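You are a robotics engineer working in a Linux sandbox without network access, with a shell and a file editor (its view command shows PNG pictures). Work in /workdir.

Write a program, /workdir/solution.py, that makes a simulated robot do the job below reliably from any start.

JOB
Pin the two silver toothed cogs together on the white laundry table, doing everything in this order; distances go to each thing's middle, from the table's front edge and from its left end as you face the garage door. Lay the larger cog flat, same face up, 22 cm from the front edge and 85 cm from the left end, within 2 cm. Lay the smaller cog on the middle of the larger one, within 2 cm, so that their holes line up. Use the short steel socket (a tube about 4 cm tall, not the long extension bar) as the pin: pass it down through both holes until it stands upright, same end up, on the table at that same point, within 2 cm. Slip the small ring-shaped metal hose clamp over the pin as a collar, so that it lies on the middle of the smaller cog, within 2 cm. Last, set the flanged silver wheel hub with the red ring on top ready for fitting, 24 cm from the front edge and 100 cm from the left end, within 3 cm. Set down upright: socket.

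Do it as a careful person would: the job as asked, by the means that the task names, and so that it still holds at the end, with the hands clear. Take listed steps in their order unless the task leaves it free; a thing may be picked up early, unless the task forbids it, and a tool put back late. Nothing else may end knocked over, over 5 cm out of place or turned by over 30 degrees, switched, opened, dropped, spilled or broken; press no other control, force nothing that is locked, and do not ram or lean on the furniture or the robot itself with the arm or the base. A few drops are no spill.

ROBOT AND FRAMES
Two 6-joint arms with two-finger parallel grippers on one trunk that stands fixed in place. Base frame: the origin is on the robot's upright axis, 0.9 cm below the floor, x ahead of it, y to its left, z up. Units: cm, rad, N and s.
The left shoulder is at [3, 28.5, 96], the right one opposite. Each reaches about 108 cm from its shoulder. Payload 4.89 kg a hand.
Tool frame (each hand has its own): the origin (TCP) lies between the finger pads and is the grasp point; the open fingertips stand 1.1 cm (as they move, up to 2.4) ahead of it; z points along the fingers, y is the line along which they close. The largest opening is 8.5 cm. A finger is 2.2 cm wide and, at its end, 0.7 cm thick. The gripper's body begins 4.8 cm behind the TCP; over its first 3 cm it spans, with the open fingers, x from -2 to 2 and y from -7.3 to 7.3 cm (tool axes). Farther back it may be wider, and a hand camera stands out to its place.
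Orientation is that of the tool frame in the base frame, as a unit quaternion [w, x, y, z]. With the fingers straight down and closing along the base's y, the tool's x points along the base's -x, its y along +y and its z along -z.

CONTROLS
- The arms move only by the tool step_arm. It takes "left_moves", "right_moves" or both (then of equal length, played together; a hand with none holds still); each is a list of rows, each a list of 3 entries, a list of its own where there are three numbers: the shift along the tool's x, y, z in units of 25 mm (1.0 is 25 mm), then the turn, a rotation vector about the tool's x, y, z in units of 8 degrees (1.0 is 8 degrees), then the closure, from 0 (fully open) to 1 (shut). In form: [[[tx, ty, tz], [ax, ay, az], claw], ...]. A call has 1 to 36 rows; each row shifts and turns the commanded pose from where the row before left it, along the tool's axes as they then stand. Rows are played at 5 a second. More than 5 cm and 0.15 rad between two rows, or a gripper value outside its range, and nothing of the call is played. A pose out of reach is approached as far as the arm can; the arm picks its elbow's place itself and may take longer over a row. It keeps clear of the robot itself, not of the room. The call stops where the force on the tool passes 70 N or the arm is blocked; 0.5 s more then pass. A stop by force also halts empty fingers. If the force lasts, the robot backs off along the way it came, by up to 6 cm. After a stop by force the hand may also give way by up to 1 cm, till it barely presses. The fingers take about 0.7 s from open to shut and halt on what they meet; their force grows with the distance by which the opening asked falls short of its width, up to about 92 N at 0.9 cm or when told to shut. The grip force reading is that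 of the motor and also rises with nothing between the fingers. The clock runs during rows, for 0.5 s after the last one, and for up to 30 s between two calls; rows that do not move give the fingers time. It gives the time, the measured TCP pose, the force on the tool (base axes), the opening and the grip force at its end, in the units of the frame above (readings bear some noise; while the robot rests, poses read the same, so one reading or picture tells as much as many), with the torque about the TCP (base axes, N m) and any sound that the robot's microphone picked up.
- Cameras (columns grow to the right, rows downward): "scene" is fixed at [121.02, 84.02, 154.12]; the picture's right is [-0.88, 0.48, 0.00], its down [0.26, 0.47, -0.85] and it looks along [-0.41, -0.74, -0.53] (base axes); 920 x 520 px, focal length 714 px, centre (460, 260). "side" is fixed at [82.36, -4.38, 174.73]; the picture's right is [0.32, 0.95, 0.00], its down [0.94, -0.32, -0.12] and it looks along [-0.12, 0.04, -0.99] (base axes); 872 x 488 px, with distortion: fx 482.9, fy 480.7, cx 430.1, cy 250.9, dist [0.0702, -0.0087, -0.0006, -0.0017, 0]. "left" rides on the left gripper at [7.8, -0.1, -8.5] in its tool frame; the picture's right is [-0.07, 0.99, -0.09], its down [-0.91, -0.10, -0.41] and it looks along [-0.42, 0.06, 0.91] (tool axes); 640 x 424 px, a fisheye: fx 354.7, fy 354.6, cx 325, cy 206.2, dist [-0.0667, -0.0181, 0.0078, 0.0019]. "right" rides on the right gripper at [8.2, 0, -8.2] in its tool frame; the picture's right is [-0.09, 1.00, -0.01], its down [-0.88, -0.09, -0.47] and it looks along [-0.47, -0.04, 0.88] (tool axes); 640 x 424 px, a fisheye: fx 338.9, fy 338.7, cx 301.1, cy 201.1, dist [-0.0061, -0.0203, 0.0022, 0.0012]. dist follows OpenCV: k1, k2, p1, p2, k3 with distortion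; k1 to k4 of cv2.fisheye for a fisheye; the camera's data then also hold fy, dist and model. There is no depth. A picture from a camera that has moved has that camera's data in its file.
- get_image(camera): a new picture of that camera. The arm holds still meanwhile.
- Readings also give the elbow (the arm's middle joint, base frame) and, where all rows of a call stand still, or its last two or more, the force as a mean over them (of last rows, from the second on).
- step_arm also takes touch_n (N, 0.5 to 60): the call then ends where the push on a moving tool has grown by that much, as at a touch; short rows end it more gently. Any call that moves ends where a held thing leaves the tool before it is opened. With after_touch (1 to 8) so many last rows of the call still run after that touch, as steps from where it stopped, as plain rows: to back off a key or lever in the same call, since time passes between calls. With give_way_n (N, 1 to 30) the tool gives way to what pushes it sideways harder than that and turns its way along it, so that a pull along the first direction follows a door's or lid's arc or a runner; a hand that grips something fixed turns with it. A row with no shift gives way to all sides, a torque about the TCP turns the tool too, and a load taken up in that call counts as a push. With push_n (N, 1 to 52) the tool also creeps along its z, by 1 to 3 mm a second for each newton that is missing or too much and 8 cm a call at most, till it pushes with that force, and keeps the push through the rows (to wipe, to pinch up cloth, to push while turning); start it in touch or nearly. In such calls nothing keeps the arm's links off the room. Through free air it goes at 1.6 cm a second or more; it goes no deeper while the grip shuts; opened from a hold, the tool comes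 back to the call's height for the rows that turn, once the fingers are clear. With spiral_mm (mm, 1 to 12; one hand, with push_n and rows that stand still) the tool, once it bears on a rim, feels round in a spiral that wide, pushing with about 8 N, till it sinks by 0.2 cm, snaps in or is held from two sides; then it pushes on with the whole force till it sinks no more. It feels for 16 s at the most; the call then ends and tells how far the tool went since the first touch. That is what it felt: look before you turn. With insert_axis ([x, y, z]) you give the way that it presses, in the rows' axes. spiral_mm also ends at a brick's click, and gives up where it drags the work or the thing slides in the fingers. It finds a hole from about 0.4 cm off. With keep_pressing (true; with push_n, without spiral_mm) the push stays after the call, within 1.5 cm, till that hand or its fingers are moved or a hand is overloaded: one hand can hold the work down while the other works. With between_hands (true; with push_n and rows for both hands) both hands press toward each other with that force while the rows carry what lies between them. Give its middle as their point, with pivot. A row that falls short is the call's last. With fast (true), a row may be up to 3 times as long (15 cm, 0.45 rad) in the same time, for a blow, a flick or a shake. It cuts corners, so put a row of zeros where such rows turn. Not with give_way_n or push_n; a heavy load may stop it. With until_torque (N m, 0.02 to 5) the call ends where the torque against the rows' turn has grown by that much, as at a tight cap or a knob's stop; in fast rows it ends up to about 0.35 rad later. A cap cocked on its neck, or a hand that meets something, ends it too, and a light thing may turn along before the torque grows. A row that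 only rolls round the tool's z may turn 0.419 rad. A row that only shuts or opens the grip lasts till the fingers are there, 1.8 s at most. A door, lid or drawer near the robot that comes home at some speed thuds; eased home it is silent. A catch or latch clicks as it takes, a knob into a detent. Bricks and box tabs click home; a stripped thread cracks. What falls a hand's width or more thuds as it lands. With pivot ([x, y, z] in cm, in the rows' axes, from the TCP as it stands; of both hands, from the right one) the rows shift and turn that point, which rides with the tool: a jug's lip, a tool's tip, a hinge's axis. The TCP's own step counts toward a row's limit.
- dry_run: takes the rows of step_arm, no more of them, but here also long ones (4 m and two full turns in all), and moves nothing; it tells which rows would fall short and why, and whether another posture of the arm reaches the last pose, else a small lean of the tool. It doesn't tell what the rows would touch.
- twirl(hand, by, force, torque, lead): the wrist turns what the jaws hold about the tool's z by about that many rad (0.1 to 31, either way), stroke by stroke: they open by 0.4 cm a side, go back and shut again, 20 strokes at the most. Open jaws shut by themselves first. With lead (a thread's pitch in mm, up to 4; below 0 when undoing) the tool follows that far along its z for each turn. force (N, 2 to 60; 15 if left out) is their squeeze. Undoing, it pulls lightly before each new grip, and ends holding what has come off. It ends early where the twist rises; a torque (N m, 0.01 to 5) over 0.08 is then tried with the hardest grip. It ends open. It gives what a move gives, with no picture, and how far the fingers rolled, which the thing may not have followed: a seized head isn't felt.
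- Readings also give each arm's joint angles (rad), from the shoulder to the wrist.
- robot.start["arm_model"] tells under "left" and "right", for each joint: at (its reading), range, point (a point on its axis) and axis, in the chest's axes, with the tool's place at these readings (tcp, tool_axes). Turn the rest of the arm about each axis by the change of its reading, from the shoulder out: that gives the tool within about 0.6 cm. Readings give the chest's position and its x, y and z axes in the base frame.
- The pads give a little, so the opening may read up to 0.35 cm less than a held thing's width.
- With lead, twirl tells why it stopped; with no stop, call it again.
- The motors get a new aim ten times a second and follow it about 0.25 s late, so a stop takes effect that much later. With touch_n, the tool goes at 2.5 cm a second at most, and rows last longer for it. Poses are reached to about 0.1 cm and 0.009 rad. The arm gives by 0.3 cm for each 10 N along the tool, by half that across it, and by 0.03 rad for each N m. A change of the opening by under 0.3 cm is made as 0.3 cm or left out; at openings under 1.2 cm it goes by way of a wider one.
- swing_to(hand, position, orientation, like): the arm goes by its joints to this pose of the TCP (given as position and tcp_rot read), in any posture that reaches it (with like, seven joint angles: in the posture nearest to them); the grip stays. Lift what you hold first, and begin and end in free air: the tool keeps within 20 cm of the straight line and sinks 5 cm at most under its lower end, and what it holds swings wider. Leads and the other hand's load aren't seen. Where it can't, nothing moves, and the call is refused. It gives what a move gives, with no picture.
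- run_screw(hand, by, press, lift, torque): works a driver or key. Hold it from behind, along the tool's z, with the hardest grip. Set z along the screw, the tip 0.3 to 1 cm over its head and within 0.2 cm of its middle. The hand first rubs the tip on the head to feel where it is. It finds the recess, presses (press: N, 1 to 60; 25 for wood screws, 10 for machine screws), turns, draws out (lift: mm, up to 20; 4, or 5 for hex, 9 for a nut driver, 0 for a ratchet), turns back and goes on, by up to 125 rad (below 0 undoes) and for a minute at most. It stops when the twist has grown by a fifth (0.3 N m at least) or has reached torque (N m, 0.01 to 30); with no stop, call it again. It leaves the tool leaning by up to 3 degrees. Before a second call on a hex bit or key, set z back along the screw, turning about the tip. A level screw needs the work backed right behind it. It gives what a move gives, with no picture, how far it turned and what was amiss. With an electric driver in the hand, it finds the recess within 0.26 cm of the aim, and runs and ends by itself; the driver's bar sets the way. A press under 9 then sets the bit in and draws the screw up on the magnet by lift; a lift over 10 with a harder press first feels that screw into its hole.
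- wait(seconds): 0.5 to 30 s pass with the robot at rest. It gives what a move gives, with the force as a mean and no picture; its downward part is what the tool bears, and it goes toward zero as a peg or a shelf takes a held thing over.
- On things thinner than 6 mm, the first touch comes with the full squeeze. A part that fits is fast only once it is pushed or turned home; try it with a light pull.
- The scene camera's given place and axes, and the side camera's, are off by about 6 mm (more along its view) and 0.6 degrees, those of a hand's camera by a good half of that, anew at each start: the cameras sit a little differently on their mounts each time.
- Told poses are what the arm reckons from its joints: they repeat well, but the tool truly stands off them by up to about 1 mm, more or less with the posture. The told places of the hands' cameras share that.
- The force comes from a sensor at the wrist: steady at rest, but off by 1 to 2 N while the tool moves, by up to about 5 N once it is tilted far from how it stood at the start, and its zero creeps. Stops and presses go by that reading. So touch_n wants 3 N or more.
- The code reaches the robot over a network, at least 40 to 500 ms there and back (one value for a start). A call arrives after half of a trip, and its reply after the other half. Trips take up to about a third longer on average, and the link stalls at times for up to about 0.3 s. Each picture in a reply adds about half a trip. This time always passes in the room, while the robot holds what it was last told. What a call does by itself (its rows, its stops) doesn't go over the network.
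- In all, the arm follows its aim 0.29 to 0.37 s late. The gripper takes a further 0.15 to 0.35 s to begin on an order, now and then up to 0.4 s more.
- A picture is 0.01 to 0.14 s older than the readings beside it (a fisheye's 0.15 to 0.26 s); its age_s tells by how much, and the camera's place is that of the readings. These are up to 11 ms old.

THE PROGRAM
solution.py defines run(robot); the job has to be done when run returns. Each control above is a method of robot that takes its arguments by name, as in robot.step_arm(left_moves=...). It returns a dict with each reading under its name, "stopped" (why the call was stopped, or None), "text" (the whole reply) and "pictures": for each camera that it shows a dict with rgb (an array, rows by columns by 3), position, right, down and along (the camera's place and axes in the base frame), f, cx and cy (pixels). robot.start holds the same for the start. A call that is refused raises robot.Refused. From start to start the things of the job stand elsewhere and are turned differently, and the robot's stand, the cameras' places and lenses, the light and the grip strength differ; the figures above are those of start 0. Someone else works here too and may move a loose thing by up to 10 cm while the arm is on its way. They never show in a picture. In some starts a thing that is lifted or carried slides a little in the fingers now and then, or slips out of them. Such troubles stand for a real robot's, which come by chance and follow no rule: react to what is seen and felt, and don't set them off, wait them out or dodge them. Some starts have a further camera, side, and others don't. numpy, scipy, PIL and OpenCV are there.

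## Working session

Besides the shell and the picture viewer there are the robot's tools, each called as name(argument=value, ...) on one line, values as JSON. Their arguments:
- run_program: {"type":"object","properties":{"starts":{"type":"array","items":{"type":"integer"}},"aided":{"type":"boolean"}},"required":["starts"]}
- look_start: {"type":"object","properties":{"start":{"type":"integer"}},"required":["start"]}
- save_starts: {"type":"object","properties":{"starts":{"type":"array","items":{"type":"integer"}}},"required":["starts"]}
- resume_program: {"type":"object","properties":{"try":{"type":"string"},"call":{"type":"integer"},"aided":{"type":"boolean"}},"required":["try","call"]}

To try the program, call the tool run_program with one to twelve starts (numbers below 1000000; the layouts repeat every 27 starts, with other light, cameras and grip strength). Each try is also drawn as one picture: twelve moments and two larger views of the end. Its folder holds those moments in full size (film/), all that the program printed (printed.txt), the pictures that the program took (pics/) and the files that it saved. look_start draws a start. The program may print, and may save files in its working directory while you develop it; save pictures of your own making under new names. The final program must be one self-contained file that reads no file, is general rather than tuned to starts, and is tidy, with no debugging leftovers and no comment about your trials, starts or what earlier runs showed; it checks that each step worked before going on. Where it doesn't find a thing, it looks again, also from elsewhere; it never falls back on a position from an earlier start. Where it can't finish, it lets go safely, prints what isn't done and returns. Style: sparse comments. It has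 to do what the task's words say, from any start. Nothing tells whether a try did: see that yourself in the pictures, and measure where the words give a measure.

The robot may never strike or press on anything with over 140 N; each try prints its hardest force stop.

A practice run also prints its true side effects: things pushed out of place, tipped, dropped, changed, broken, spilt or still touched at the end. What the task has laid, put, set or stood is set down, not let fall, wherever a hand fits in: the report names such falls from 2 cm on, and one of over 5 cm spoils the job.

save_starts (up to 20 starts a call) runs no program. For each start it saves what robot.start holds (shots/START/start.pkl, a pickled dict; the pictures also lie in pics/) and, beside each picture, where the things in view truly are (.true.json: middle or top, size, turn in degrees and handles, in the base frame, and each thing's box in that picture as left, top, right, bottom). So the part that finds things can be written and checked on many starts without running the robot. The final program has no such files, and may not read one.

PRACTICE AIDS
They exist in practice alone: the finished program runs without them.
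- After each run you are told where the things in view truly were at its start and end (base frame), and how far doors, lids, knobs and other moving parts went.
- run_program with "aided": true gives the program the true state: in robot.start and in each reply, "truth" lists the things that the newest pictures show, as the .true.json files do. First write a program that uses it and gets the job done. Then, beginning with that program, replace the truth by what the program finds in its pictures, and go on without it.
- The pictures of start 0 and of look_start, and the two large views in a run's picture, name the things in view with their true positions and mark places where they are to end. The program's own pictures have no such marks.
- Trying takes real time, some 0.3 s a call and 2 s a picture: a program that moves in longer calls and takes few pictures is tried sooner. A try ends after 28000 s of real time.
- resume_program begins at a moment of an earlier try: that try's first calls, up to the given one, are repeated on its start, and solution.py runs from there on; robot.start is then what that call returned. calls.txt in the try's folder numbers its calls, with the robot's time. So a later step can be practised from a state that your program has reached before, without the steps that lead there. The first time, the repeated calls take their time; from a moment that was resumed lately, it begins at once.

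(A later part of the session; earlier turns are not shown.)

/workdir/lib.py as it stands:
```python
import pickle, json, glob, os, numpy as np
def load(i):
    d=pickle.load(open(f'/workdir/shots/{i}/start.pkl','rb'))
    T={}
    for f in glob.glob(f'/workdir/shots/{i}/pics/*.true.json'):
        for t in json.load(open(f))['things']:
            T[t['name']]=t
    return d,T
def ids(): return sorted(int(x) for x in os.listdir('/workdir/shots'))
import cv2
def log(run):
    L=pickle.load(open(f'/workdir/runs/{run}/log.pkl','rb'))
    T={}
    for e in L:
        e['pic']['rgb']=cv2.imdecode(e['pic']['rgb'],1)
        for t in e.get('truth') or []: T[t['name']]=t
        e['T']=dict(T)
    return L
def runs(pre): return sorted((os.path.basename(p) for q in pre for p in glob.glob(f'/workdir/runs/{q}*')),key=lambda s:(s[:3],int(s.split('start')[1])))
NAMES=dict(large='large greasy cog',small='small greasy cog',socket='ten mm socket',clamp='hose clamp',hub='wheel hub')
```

```bash
cd /workdir && wc -l src/*.py && cat src/a_vision.py
```

```text
  416 src/a_vision.py
  146 src/b_arm.py
  393 src/c_job.py
   46 src/z_dev.py
 1001 total
"""Pins two cogs together with a socket and a hose clamp, then sets the wheel hub beside them.

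Lengths are in cm and angles in rad, in the base frame. A thing's place is the middle of its foot.
"""
from collections import namedtuple
from functools import cached_property
from itertools import product

import cv2
import numpy as np
from scipy import ndimage
from scipy.optimize import least_squares, minimize
from scipy.spatial.transform import Rotation

DEG = np.pi / 180
UP = np.array([0.0, 0.0, 1.0])
OPEN = 8.53
STILL = ([0, 0, 0], [0, 0, 0])
TWISTS = np.arange(15, 331, 15) * DEG
GOAL, HUB_GOAL = (22, 85), (24, 100)  # from the table's front edge and left end
CLOSE, HIGH = 21, 46  # camera heights over the table
CLEAR = 7.5  # fingertips this high pass over all the parts

Kind = namedtuple('Kind', 'name teeth radius bore height room flat grip_width opening grip_height tolerance')
Sighting = namedtuple('Sighting', 'view place size score')
Pose = namedtuple('Pose', 'p heading tilt')

LARGE = Kind('larger cog', teeth=18, radius=3.97, bore=1.16, height=0.9, room=4.3, flat=True,
             grip_width=7.9, opening=OPEN, grip_height=0.15, tolerance=0.6)
SMALL = Kind('smaller cog', teeth=15, radius=3.17, bore=1.16, height=0.9, room=3.5, flat=True,
             grip_width=6.3, opening=7.4, grip_height=0.15, tolerance=0.22)
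SOCKET = Kind('socket', teeth=0, radius=0.82, bore=0.6, height=3.8, room=0.9, flat=False,
              grip_width=1.73, opening=3.5, grip_height=2.15, tolerance=0.6)
CLAMP = Kind('hose clamp', teeth=0, radius=1.6, bore=1.45, height=1.2, room=2.5, flat=True,
             grip_width=3.3, opening=4.8, grip_height=0.15, tolerance=0.9)
# The hub is known by its red ring, to which radius, bore and height belong.
HUB = Kind('wheel hub', teeth=0, radius=1.45, bore=0.8, height=6.25, room=3.6, flat=False,
           grip_width=5.1, opening=7.5, grip_height=2.4, tolerance=1.2)
COGS = (LARGE, SMALL)
KINDS = (LARGE, SMALL, SOCKET, CLAMP, HUB)


class Trouble(Exception):
    pass


def rot(vector):
    return cv2.Rodrigues(np.asarray(vector, float))[0]


def rotvec(matrix):
    return Rotation.from_matrix(matrix).as_rotvec()


def level(angle):
    return np.stack([np.cos(angle), np.sin(angle), np.zeros_like(angle, float)], -1)


def spokes(count):
    return level(np.arange(count) * 2 * np.pi / count)


def apart(a, b):
    return np.linalg.norm((a - b)[..., :2], axis=-1)


def at_height(p, z):
    return np.array([p[0], p[1], z])


def grid(centre, half, step):
    ticks = np.arange(-round(half / step), round(half / step) + 1) * step
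    x, y = np.meshgrid(ticks, ticks, indexing='ij')
    return centre + np.stack([x, y, 0 * x], -1)


class View:
    """A picture and its camera; mount is the camera's shift and turn against its told place."""

    def __init__(self, picture, mount=np.zeros(6)):
        self.picture = picture
        self.focal = np.array([picture['f'], picture.get('fy', picture['f'])])
        self.centre = np.array([picture['cx'], picture['cy']])
        self.dist = picture.get('dist', np.zeros(5))
        self.fisheye = picture.get('model') == 'fisheye'
        self.remount(mount)
        rgb = cv2.GaussianBlur(np.asarray(picture['rgb'], np.float32), (0, 0), 0.8)
        self.rgb = rgb / np.percentile(rgb[::4, ::4], 65, axis=(0, 1)).astype(np.float32)
        self.gray = self.rgb.mean(2)
        self.red = (self.rgb[..., 0] - self.rgb[..., 1:].max(2)) / (self.rgb[..., 0] + 0.2)
        self.usable = np.ones(self.gray.shape, np.float32)
        if self.fisheye:
            rows, columns = np.indices(self.gray.shape)
            off_axis = np.hypot(columns - self.centre[0], rows - self.centre[1]) / self.focal[0]
            rim = (off_axis > 0.75) & (self.gray < 0.06)
            self.usable[ndimage.binary_dilation(rim, iterations=8) & (off_axis > 0.85)] = 0

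    def remount(self, mount):
        told = np.array([self.picture[axis] for axis in ('right', 'down', 'along')]).T
        self.eye = self.picture['position'] + told @ mount[:3]
        self.axes = told @ rot(mount[3:])

    def project(self, points):
        x, y, z = np.moveaxis((points - self.eye) @ self.axes, -1, 0)
        k = self.dist
        if self.fisheye:
            r = np.hypot(x, y) + 1e-9
            angle = np.minimum(np.arctan2(r, z), 1.4)
            s = angle * angle
            scale = angle * (1 + s * (k[0] + s * (k[1] + s * (k[2] + s * k[3])))) / r
            u, v = x * scale, y * scale
        else:
            u, v = np.clip([x, y] / np.maximum(z, 1e-3), -1.5, 1.5)
            s = u * u + v * v
            scale = 1 + s * (k[0] + s * (k[1] + s * k[4]))
            u, v = (u * scale + 2 * k[2] * u * v + k[3] * (s + 2 * u * u),
                    v * scale + 2 * k[3] * u * v + k[2] * (s + 2 * v * v))
        return np.stack([u, v], -1) * self.focal + self.centre

    def hide(self, centres, radii):
        sizes = 1.15 * self.focal[0] * radii / np.linalg.norm(centres - self.eye, axis=1) + 12
        for at, size in zip(self.project(centres), sizes):
            cv2.circle(self.usable, (int(at[0]), int(at[1])), int(size), 0, -1)

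    def read(self, layer, points):
        return pixels(layer, self.project(points))

    def sees(self, points):
        return pixels(self.usable, self.project(points), 'constant') > 0.99

    def across(self, points, tangents):
        """Pixels of an outline and its unit normals there, which point to the tangents' right."""
        at = self.project(points)
        along = self.project(points + 0.01 * tangents) - at
        return at, along[..., ::-1] * [-1, 1] / (np.linalg.norm(along, axis=-1, keepdims=True) + 1e-12)

    @cached_property
    def edges(self):
        return edge_field(np.sqrt(self.gray + 0.04))

    @cached_property
    def red_edges(self):
        return edge_field(np.maximum(self.red - 0.12, 0))

    def agreement(self, points, tangents, red=False):
        """For each point of an outline, how well an edge in the picture runs along it, up to 1."""
        at, normal = self.across(points, tangents)
        return (pixels(self.red_edges if red else self.edges, at, 'constant') * (normal @ [1, -1j]) ** 2).real

    def clutter(self, points):
        """From 0 where the bare table shows to 1 where something else does."""
        table = np.median(self.rgb[::4, ::4][self.gray[::4, ::4] > 0.7], axis=0)
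        unlike = self.read(np.abs(self.rgb - table).max(2), points)
        return np.where(self.sees(points), np.clip((unlike - 0.15) / 0.2, 0, 1), 0.2)


def edge_field(layer):
    """Sharp edges as complex numbers of size up to 1, at twice the angle of their normals."""
    down, right = np.gradient(layer)
    slope = np.hypot(down, right) + 1e-6
    around = cv2.GaussianBlur(slope, (0, 0), 3)
    ridge = np.tanh(2 * np.maximum(slope - around, 0) / (around + 0.006))
    return ndimage.gaussian_filter(ridge * ((right + 1j * down) / slope) ** 2, 0.7)


def pixels(layer, at, mode='nearest'):
    return ndimage.map_coordinates(layer, [at[..., 1], at[..., 0]], order=1, mode=mode)


def circle(centre, radius, count=48):
    out = spokes(count)
    return centre + radius * out, np.cross(UP, out)


def climb(score, start, steps):
    start = np.asarray(start, float)
    simplex = np.vstack([start, start + np.diag(steps)])
    return minimize(lambda x: -score(x), start, method='Nelder-Mead',
                    options=dict(initial_simplex=simplex, xatol=2e-3, fatol=1e-4)).x


def outline(kind, toward_eye, count):
    """Points and tangents of the edges that show of an upright tube, from its foot; the top's come first."""
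    parts = [circle(kind.height * UP, radius, count) for radius in (kind.radius, kind.bore)]
    slope = toward_eye * [1, 1, 0] / toward_eye[2]
    for radius, side in () if kind is HUB else ((kind.radius, 1), (kind.bore, -1)):
        points, tangents = circle(np.zeros(3), radius, count)
        at_top = points * (1 - kind.height / toward_eye[2]) + slope * kind.height
        shows = (side * (apart(at_top, 0) - radius) > 0.12) & (side * points @ slope > 0)
        parts.append((points[shows], tangents[shows]))
    return [np.concatenate(part) for part in zip(*parts)]


def sight(view, kind, guess, half):
    """Fits a thing's outline in a square round the guess; the score counts the weaker parts of its top."""
    def agreement(places, size=1.0):
        return view.agreement(places + points * [size, size, 1], tangents, kind is HUB)

    points, tangents = outline(kind, view.eye - guess, 48)
    places = grid(guess, half, 0.1).reshape(-1, 1, 3)
    place = places[agreement(places).mean(1).argmax(), 0]
    points, tangents = outline(kind, view.eye - place, 160)
    x, y, size = climb(lambda x: agreement(place + [x[0], x[1], 0], x[2]).mean() - 10 * (x[2] - 1) ** 2,
                       [0, 0, 1], [0.05, 0.05, 0.02])
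    place = place + [x, y, 0]
    sectors = np.sort(agreement(place, size)[:320].reshape(2, 8, -1).mean((0, 2)))
    return Sighting(view, place, size, sectors[:5].mean())


def toothing(sighting, kind):
    """How strongly the brightness round a cog's rim repeats with its number of teeth."""
    view, place, size, _ = sighting
    ring = sum(view.read(view.gray, circle(place + kind.height * UP, kind.radius * size + out, 180)[0])
               for out in (0.08, 0.16, 0.24))
    spectrum = np.abs(np.fft.rfft(np.sqrt(ring + 0.1)))
    return 0.7 * spectrum[kind.teeth] / (np.linalg.norm(spectrum[9:]) + 0.5)


def convincing(sighting, kind):
    if kind.teeth:
        return sighting.score > 0.08 and toothing(sighting, kind) > 0.24
    return sighting.score > 0.22


def sight_held(view, kind, expected):
    """A thing in the fingers, where it may have slid down."""
    drops = np.arange(0, min(kind.height - kind.grip_height - 0.25, 2), 0.1)
    return max((sight(view, kind, expected - drop * UP, 0.3) for drop in drops),
               key=lambda seen: seen.score - apart(seen.place, expected) - 4 * abs(seen.size - 1))


def calibrate(sightings, kind):
    """A hand camera's mount, a thing's place and the worst miss in pixels, from sightings in many poses."""
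    rims = [s.view.across(*circle(s.place + kind.height * UP, kind.radius * s.size, 8)) for s in sightings]

    def misses(x):
        rows = []
        for sighting, (at, normal) in zip(sightings, rims):
            sighting.view.remount(x[:6])
            model = sighting.view.project(circle(x[6:9] + kind.height * UP, x[9], 8)[0])
            rows.append(((model - at) * normal).sum(1) + x[10])
        return np.concatenate(rows)

    def residuals(x):
        return np.r_[misses(x) / 0.4, x[:3] / 0.3, x[3:6] / 0.006, (x[9] / kind.radius - 1) / 0.02, x[10] / 0.2]

    start = np.r_[np.zeros(6), sightings[-1].place, kind.radius, 0]
    x = least_squares(residuals, start, x_scale='jac').x
    calibrate.x = x  # DEV
    worst = np.abs(misses(x)).max()
    misses(start)
    return x[:6], x[6:9], worst


def housing_angle(view, place):
    """The direction from the hose clamp's ring to its screw housing, and the score for it."""
    long, short = np.linspace(-0.7, 0.7, 12), np.linspace(1.7, 2.3, 6)
    box = [(2.38, y, 0, 1) for y in long] + [(x, y, 1, 0) for x in short for y in (-0.85, 0.85)]
    box += [(x, 1.35, 1, 0) for x in short[:4]] + [(2.15, y, 0, 1) for y in (1.0, 1.1, 1.2, 1.3)]
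    x, y, dx, dy = np.array(box).T[..., None]
    angles = np.arange(0, 360, 1.5) * DEG
    out, side = level(angles)[:, None], level(angles + np.pi / 2)[:, None]
    scores = view.agreement(place + 1.05 * UP + x * out + y * side, dx * out + dy * side).mean(1)
    scores = ndimage.gaussian_filter1d(scores, 1.5, mode='wrap')
    return angles[scores.argmax()], scores.max()


def tip_ahead(width):
    return np.interp(width, [0, 1.7, 4.2, 6.4, OPEN], [2.38, 2.38, 2.18, 1.75, 1.07])


def finger_balls(width):
    """The fingers and the palm as balls in the tool frame: centres and radii."""
    tip, half = tip_ahead(width), width / 2
    side = [(x, half + 0.4, tip - 0.5, 0.55) for x in (-0.6, 0.6)]
    side += [(x, half + 0.7, tip - back, 0.8) for x in (-0.45, 0.45) for back in (1.5, 2.7)]
    side += [(0, half + 1.1, tip - 4.3, 1.5), (0, half * 0.75 + 2.4, tip - 5.7, 1.8),
             (0, half * 0.3 + 4.2, -6.3, 1.9), (0, 1.8, -7.2, 2.2)]
    balls = np.vstack([side, np.array(side) * [1, -1, 1, 1]])
    return balls[:, :3], balls[:, 3]


def blob_map(view, kind, cells):
    """For each cell of a grid on the table, how much the view looks like that thing there; NaN if unseen."""
    step = cells[1, 0, 0] - cells[0, 0, 0]
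    tops = cells + kind.height * UP
    flat = view.read(-view.red if kind is HUB else np.minimum(view.gray, 1.3), tops)
    flat = cv2.GaussianBlur(flat, (0, 0), (0.08 + 0.03 * kind.radius) / step)

    def shifted(by):
        move = np.array([[1, 0, -by[1] / step], [0, 1, -by[0] / step]])
        return cv2.warpAffine(flat, move, flat.shape[::-1], borderMode=cv2.BORDER_REPLICATE)

    if kind is HUB:
        inner, outer, unit, worst = 1.1, 2.2, 0.15, 6
    elif kind in COGS:
        inner, outer, unit, worst = kind.radius - 0.35, kind.radius + 0.9, 0.5, 10
    else:
        inner, outer, unit, worst = kind.radius - 0.55, kind.radius + 0.6, 0.35, 10
    steps = np.sort([np.tanh((shifted(outer * d) - shifted(inner * d)) / unit) for d in spokes(16)], axis=0)
    return np.where(view.sees(tops), steps[:worst].mean(0), np.nan)


def candidates(views, kind, cells, allowed=True, count=4):
    """The likeliest places of a thing, by all views together, as (score, place)."""
    maps = np.array([blob_map(view, kind, cells) for view in views])
    score = np.nansum(np.maximum(maps, 0), axis=0) / (0.3 * np.isfinite(maps).sum(0) + 0.7 * len(views)) * allowed
    found = []
    for _ in range(count):
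        best = np.unravel_index(score.argmax(), score.shape)
        found.append((score[best], cells[best]))
        score[apart(cells, cells[best]) < kind.radius + 2] = 0
    return found


def likely_places(views, kind, cells, allowed):
    """Up to three places where a thing's outline shows, the clearest first."""
    found = candidates(views, kind, cells, allowed, 10)
    scores = [np.mean([sight(view, kind, place, 0.8).score for view in views]) * blob for blob, place in found]
    note('  likely', kind.name, np.array(scores))  # DEV
    return [found[k][1] for k in np.argsort(scores)[:-4:-1] if scores[k] > 0.015]


def first_guess(views):
    """Rough places of the hub and the cogs, at the table height where the views agree best."""
    def best_at(z, centre, half):
        cells = grid(at_height(centre, z), half, 0.5)
        options = [candidates(views, kind, cells, count=5) for kind in (LARGE, SMALL, HUB)]
        groups = [(sum(score for score, _ in group), [place for _, place in group]) for group in product(*options)]
        return max(((score * all(6 < apart(places[k], places[k - 1]) < 60 for k in range(3)), places)
                    for score, places in groups), key=lambda found: found[0])

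    _, places = max((best_at(z, [60, 0], 110) for z in np.arange(68, 86, 2.5)), key=lambda found: found[0])
    centre = np.mean(places, axis=0)
    return max((best_at(centre[2] + dz, centre, 40) for dz in np.arange(-2, 2.1, 0.5)), key=lambda found: found[0])


def edge_marks(views, centre, half=100, step=0.4):
    """Places, directions and weights of the pictures' edges, laid onto the table's plane."""
    cells = grid(centre, half, step)
    marks = []
    for view in views:
        at = view.project(cells).astype(np.float32)
        flat = cv2.GaussianBlur(cv2.remap(view.rgb, at, None, cv2.INTER_LINEAR), (0, 0), 0.7)
        dx, dy = np.gradient(flat, axis=(0, 1))
        doubled = sum(part * cv2.GaussianBlur(layer.sum(2), (0, 0), 1.5)
                      for part, layer in ((1, dx * dx - dy * dy), (2j, dx * dy)))
        strength = np.sqrt(np.abs(doubled) / 3)
        steep = apart(cells, view.eye) < 2 * (view.eye[2] - centre[2])
        keep = (strength > 0.007) & (strength > 0.6 * ndimage.maximum_filter(strength, 7))
        keep &= ndimage.binary_erosion(view.sees(cells), iterations=6) & steep
        marks.append((cells[keep], np.angle(doubled[keep]) / 2, np.tanh(strength[keep] / 0.02)))
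    return [np.concatenate(part) for part in zip(*marks)]


def line_votes(marks, normal, start, end, along=None):
    """Edge length square to the angle normal, for each cm from start to end in that direction (or along)."""
    places, angles, weights = marks
    weights = weights * np.exp(-(np.sin(angles - normal) / 0.1) ** 2)
    offsets = places @ level(normal if along is None else along)
    votes, bins = np.histogram(offsets, np.arange(start, max(end, start + 2)), weights=weights)
    return bins[:-1] + 0.5, ndimage.gaussian_filter1d(votes, 0.8) * 0.16


def front_edge(marks, places):
    """The angle that points into the table, and how far along it the front edge lies."""
    centre = np.mean(places, axis=0)
    lines = []
    for inward in np.arctan2(centre[1], centre[0]) + np.arange(-60, 60, 0.5) * DEG:
        nearest = np.min(places @ level(inward))
        offsets, votes = line_votes(marks, inward, nearest - 35, nearest + 3)
        lines.append((votes.max(), inward, offsets[votes.argmax()]))
    return max(lines)


def left_end(marks, inward, front, centre):
    """How far to the left a line runs back from the front edge, with no front edge beyond it."""
    left = inward + np.pi / 2
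    depth = marks[0] @ level(inward) - front
    start = centre @ level(left) + 30
    offsets, votes = line_votes([m[(depth > 0) & (depth < 55)] for m in marks], left, start, start + 110)
    _, rim = line_votes([m[np.abs(depth) < 2] for m in marks], inward, start, start + 110, along=left)
    beyond = np.array([rim[k + 3:k + 28].sum() for k in range(len(rim))])
    votes = votes - beyond / 2
    return votes.max(), offsets[votes.argmax()]


def edge_offset(view, spot, outward, bevel=1.2):
    """How far outward of the spot the table's rounded edge ends, or None."""
    out = level(outward)
    offsets, lengths = np.arange(-6, 6, 0.05), np.arange(-20, 40, 0.1).reshape(20, -1)
    points = spot + offsets[:, None, None] * out + lengths.reshape(-1, 1) * level(outward - np.pi / 2)
    strips = cv2.remap(view.rgb, view.project(points).astype(np.float32), None, cv2.INTER_LINEAR)
    strips = strips.reshape(-1, *lengths.shape, 3).mean(2)
    slope = np.linalg.norm(ndimage.gaussian_filter1d(strips, 1.5, axis=0, order=1), axis=2)
    # An edge counts against the strongest one inside of it, where the bare table should show.
    inside = ndimage.maximum_filter1d(slope, 41, axis=0, origin=15)
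    seen = view.sees(points).reshape(-1, *lengths.shape).all(2)
    ridges = seen * (slope / (inside + 0.002)) ** 2
    profile = max((np.mean([np.interp(offsets + skew * middle, offsets, ridge, 0, 0)
                            for middle, ridge in zip(lengths.mean(1), ridges.T)], axis=0) * (np.abs(offsets) < 3)
                   for skew in np.arange(-0.04, 0.041, 0.002)), key=np.max)
    edge_offset.profile = profile  # DEV
    if profile.max() < 0.15:
        return None
    peaks = (profile == ndimage.maximum_filter1d(profile, 11)) & (profile > 0.5 * profile.max())
    offset = offsets[peaks & (offsets < offsets[profile.argmax()] + bevel)][-1]
    slant = max(0.0, np.arctan2(offset - (view.eye - spot) @ out, view.eye[2] - spot[2]))
    return offset + bevel * (1 - np.tan(np.pi / 4 - slant / 2))


def agreed_edge_offset(views, spot, outward):
    offsets = np.array([offset for view in views if (offset := edge_offset(view, spot, outward)) is not None])
    note('edge offsets', offsets)  # DEV
    offsets = offsets[np.abs(offsets - np.median([*offsets, 0.5])) < 1.5]
    return offsets.mean() if offsets.size else 0.5
```

```bash
cd /workdir && cat src/b_arm.py && cat src/z_dev.py && cat build.py && cat dev.py
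```

```text
def attitude(heading, tilt):
    """Fingers down, the camera on the side of the heading, the fingertips swung that way by the tilt."""
    return rot(heading * UP) @ rot([0, -tilt, 0]) @ np.diag([1.0, -1, -1])


def as_pose(p, R):
    return Pose(p, np.arctan2(R[0, 1], -R[1, 1]), np.arctan2(R[2, 0], -R[2, 2]))


class Arm:
    def __init__(self, robot, side):
        self.robot, self.side = robot, side
        self.sign = 1 if side == 'right' else -1
        model = robot.start['arm_model'][side]
        chest = np.array(robot.start['chest position'])
        self.points, self.axes, self.at = model['point'] + chest, np.array(model['axis']), np.array(model['at'])
        self.tcp, self.tool = model['tcp'] + chest, np.array(model['tool_axes']).T
        self.shoulder = self.points[0]
        self.claw, self.mount = 0.0, np.zeros(6)
        self.read(robot.start)
        self.aim = self.p, self.R
        self.eye = self.R.T @ (robot.start['pictures'][side]['position'] - self.p)

    def read(self, reply):
        self.p = np.array(reply[self.side + '_position'])
        self.R = Rotation.from_quat(np.roll(reply[self.side + '_tcp_rot'], -1)).as_matrix()
        self.width = reply[self.side + '_grip_width']

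    def bearing(self, p):
        return np.arctan2(p[..., 1] - self.shoulder[1], p[..., 0] - self.shoulder[0])

    def twist(self, p, heading):
        """The heading against the line out from the shoulder, counted within the wrist's range."""
        return (self.sign * (heading - self.bearing(p)) + 10 * DEG) % (2 * np.pi) - 10 * DEG

    def heading(self, p, twist):
        return self.bearing(p) + self.sign * twist

    def forward(self, joints):
        R, shift, axes, points = np.eye(3), np.zeros(3), [], []
        for axis, point, turn in zip(self.axes, self.points, joints - self.at):
            axes.append(R @ axis)
            points.append(R @ point + shift)
            step = rot(axis * turn)
            shift, R = shift + R @ (point - step @ point), R @ step
        p, axes = R @ self.tcp + shift, np.array(axes)
        return p, R @ self.tool, np.vstack([np.cross(axes, p - points).T, 30 * axes.T])

    def reaches(self, pose):
        p, heading, tilt = pose
        joints = np.array([self.sign * self.bearing(p) - 0.17, 0.7, 0, 1.2, 1.9, 1.57, 2.97 - self.twist(p, heading)])
        for _ in range(25):
            at, R, jacobian = self.forward(joints)
            miss = np.r_[p - at, 30 * rotvec(attitude(heading, tilt) @ R.T)]
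            if np.linalg.norm(miss) < 0.05:
                return joints[1] > -0.7 and 0.3 < joints[3] < 2.7 and 0.4 < joints[5] < 2.7 and abs(joints[6]) < 2.93
            step = jacobian.T @ np.linalg.solve(jacobian @ jacobian.T + 0.5 * np.eye(6), miss)
            joints += step * min(1, 0.4 / np.abs(step).max())
            joints[3] = max(joints[3], 0.1)
        return False

    def play(self, rows, **options):
        reply = self.robot.step_arm(**{self.side + '_moves': [[*row, self.claw] for row in rows]}, **options)
        self.read(reply)
        if reply['stopped']:
            self.aim = self.p, self.R
        return reply['stopped']

    def waypoints(self, poses, pace):
        """Steps through the poses along arcs round the shoulder, which keep the arm clear of itself."""
        stops = np.array([[apart(p, self.shoulder), self.bearing(p), p[2], self.twist(p, heading), tilt]
                          for p, heading, tilt in (as_pose(*self.aim), *poses)])
        path = [self.aim]
        for start, end in zip(stops, stops[1:]):
            out, swing, up, twist, tilt = end - start
            length = np.linalg.norm([out, swing * max(start[0], end[0]), up])
            count = int(max(length / pace, np.hypot(swing + self.sign * twist, tilt) / 0.12)) + 1
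            for radius, bearing, z, twist, tilt in np.linspace(start, end, count + 1)[1:]:
                p = at_height(self.shoulder + radius * level(bearing), z)
                path.append((p, attitude(bearing + self.sign * twist, tilt)))
        return path

    def move(self, *poses, pace=4.0, **options):
        """Goes through the poses at pace cm a row; gives the reason if it was stopped or fell short."""
        for _ in range(2):
            path = self.waypoints(poses, pace)
            rows = [((A.T @ (b - a) / 2.5).tolist(), (rotvec(A.T @ B) / (8 * DEG)).tolist())
                    for (a, A), (b, B) in zip(path, path[1:])] + [STILL] * 2
            for k in range(0, len(rows), 36):
                if stopped := self.play(rows[k:k + 36], **options):
                    return stopped
            p, R = path[-1]
            if np.linalg.norm(self.p - p) < 0.3:
                # Rows add to the commanded pose, which the readings tell only with some scatter.
                self.aim = p + 0.3 * (self.p - p), rot(0.3 * rotvec(self.R @ R.T)) @ R
                return None
            note('SHORT', self.p - p)  # DEV
            self.aim, poses = (self.p, self.R), poses[-1:]
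        return 'fell short'

    def travel(self, pose):
        """Goes through free air, with the hand drawn in where the direct way is out of reach."""
        for pull in (0, 6, 12, 18):
            way = [q._replace(p=q.p - pull * level(self.bearing(q.p))) for q in (as_pose(*self.aim), pose)] + [pose]
            if all(self.reaches(as_pose(*step)) for step in self.waypoints(way, 4)[3:-3:2]):
                return self.move(*way)
        return self.move(pose)

    def move_to_height(self, z, **options):
        p, heading, tilt = as_pose(*self.aim)
        return self.move(Pose(at_height(p, z), heading, tilt), **options)

    def grip(self, width):
        claw = float(np.clip(1 - width / OPEN, 0, 1))
        if claw != self.claw:
            self.claw = claw
            self.play([STILL] * 2)

    def view(self, picture):
        view = View(picture, self.mount)
        centres, radii = finger_balls(self.width)
        view.hide(self.p + centres @ self.R.T, radii)
        return view

    def look(self):
        return self.view(self.robot.get_image(camera=self.side)['pictures'][self.side])

    def vantage(self, spot, height, twist, tilt):
        """A pose with the camera over the spot, or as near to that as the arm reaches."""
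        heading = self.heading(spot, twist)
        for back, lean in product(sorted(range(-12, 80, 3), key=abs), np.array([0, 8, -8, 16, -16, 24]) * DEG):
            eye = spot + height * UP - back * level(self.bearing(spot))
            leant = tilt + (lean + 0.5 * np.arctan2(back, height)) * np.cos(twist)
            pose = Pose(eye - attitude(heading, leant) @ self.eye, heading, leant)
            if leant < 60 * DEG and self.reaches(pose):
                return pose
        raise Trouble('a place to look from is out of reach')

    def look_down(self, spot, height, twist=15, tilt=24):
        """A view from this height over the spot; twist and tilt are in degrees."""
        self.travel(self.vantage(spot, height, twist * DEG, tilt * DEG))
        return self.look()

    def park(self):
        p = self.shoulder + 50 * level(-self.sign * 25 * DEG) + 22 * UP
        self.travel(Pose(p, self.heading(p, 170 * DEG), 0))
import pickle, traceback
np.set_printoptions(precision=2, suppress=True, linewidth=250)
LOG, TRUE = [], {}
TNAME = {LARGE: 'large greasy cog', SMALL: 'small greasy cog', SOCKET: 'ten mm socket', CLAMP: 'hose clamp', HUB: 'wheel hub'}
CALLS = [0]
def true_foot(kind):
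    t = TRUE[TNAME[kind]]; p = np.array([*t['centre'][:2], t['foot_top_z'][0]])
    return p - .42 * level(np.float64(t['yaw'] * DEG)) if kind is CLAMP else p
def note(*a, err=None, goal=None):
    a = [round(float(x), 2) if isinstance(x, (float, np.floating)) else x for x in a]
    if err is not None:
        a += ['ERR', err[1] - true_foot(err[0]), 'tilt', TRUE[TNAME[err[0]]].get('tilt')] if TNAME[err[0]] in TRUE else ['at', err[1]]
    if goal is not None and 'laundry table' in TRUE:
        tb = TRUE['laundry table']; n = level(np.float64((tb['yaw'] + 90) * DEG)); e = goal - (np.array(tb['top']) - 15 * n)
        a += ['GOALERR', np.array([e @ n, e @ np.cross(UP, n), e[2]])]
    with open('dbg.txt', 'a') as f: print(f'{CALLS[0]}/{len(LOG) - 1}', *a, file=f)
class Spy:
    def __init__(self, robot):
        self.robot, self.start, self.Refused = robot, robot.start, robot.Refused
        self.last = robot.start
        self.keep(robot.start)
    def keep(self, r):
        for t in r.get('truth') or []: TRUE[t['name']] = t
        for n, c in (r.get('pictures') or {}).items():
            c = dict(c); c['rgb'] = cv2.imencode('.png', c['rgb'])[1]
            e = dict(tag='', side=n, pic=c, truth=r.get('truth'))
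            if n in ('left', 'right'):
                e.update(p=np.array(self.last[n + '_position']), R=Rotation.from_quat(np.roll(self.last[n + '_tcp_rot'], -1)).as_matrix(), width=self.last[n + '_grip_width'])
            LOG.append(e)
        return r
    def get_image(self, **k):
        CALLS[0] += 1
        return self.keep(self.robot.get_image(**k))
    def step_arm(self, **k):
        CALLS[0] += 1
        self.last = r = self.robot.step_arm(**k)
        if r['stopped'] and 'as much as was asked' not in r['stopped']: note('STOPPED', r['stopped'])
        return self.keep(r)
plain_run = run
def run(robot):
    spy = Spy(robot)
    try: plain_run(spy)
    except Exception: note('CRASH', traceback.format_exc()); raise
    finally:
        note('END', spy.last['time_s'])
        pickle.dump(LOG, open('log.pkl', 'wb'))
import sys,os
parts=[open(f'/workdir/src/{n}.py').read().rstrip('\n') for n in ('a_vision','b_arm','c_job')]
s='\n\n\n'.join(parts)+'\n'
if 'final' in sys.argv: s=''.join(l for l in s.splitlines(True) if '# DEV' not in l)
else:
    s+='\n\n'+open('/workdir/src/z_dev.py').read()
    for extra in sys.argv[1:]: s+='\n\n'+open(extra).read()
open('/workdir/solution.py','w').write(s); compile(s,'s','exec'); print(len(s.splitlines()),'lines')
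import sys, os
os.chdir('/workdir')
src='\n\n'.join(open(f'/workdir/src/{n}.py').read() for n in ('a_vision','b_arm','c_job'))
VERB=[False]
def note(*a,**k):
    if VERB[0]: print(*a)
exec(src)
from lib import *; from mont import *
np.set_printoptions(precision=2,suppress=True,linewidth=220)
K=dict(large=LARGE,small=SMALL,socket=SOCKET,clamp=CLAMP,hub=HUB)
def foot(e,n):
    t=e['T'][NAMES[n]]; P=np.array([*t['centre'][:2],t['foot_top_z'][0]])
    return P-.42*level(np.float64(t['yaw']*DEG)) if n=='clamp' else P
def table(e):
    tb=e['T']['laundry table']; a=np.float64((tb['yaw']+90)*DEG); n=level(a); l=level(a+np.pi/2); c=np.array(tb['top'])
    return c-37*n+85*l,n,l
def mv(e,m=np.zeros(6)):
    v=View(e['pic'],m)
    if 'R' in e:
        c,r=finger_balls(e['width']); v.hide(e['p']+c@e['R'].T,r)
    return v
def over(v,P,rad,pts,size=240,g=1):
    u=v.project(P); s=rad*v.focal[0]/np.linalg.norm(P-v.eye); k=size/2/s
    im=cv2.warpAffine(v.picture['rgb'],np.array([[k,0,size/2-k*u[0]],[0,k,size/2-k*u[1]]]),(size,size),flags=cv2.INTER_CUBIC)
    im=(255*(im/255)**g).astype(np.uint8)
    for q in (v.project(pts.reshape(-1,3))-u)*k+size/2:
        x,y=np.round(q).astype(int)
        if 0<=x<size and 0<=y<size: im[y:y+2,x:x+2]=(0,255,0)
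    return im
def mount_of(run):
    import re
    l=[x for x in open(f'runs/{run}/dbg.txt') if 'calibrated' in x][-1]
    a=[np.array(x.split(),float) for x in re.findall(r'\[([^\]]*)\]',l)[:2]]
    return np.r_[a[0],a[1]*DEG]
class Fake:
    def __init__(s,i): s.start=load(i)[0]
def ik(arm,pose):
    p,heading,tilt=pose
    joints = np.array([arm.sign * arm.bearing(p) - 0.17, 0.7, 0, 1.2, 1.9, 1.57, 2.97 - arm.twist(p, heading)])
    for _ in range(40):
        at,R,J=arm.forward(joints); miss=np.r_[p-at,30*rotvec(attitude(heading,tilt)@R.T)]
        step=J.T@np.linalg.solve(J@J.T+.5*np.eye(6),miss); joints+=step*min(1,.4/(np.abs(step).max()+1e-9)); joints[3]=max(joints[3],.1)
    return joints,round(np.linalg.norm(miss),2)
def pose_of(e):
    R=e['R']; return Pose(e['p'],np.arctan2(R[0,1],-R[1,1]),np.arctan2(R[2,0],-R[2,2]))
```

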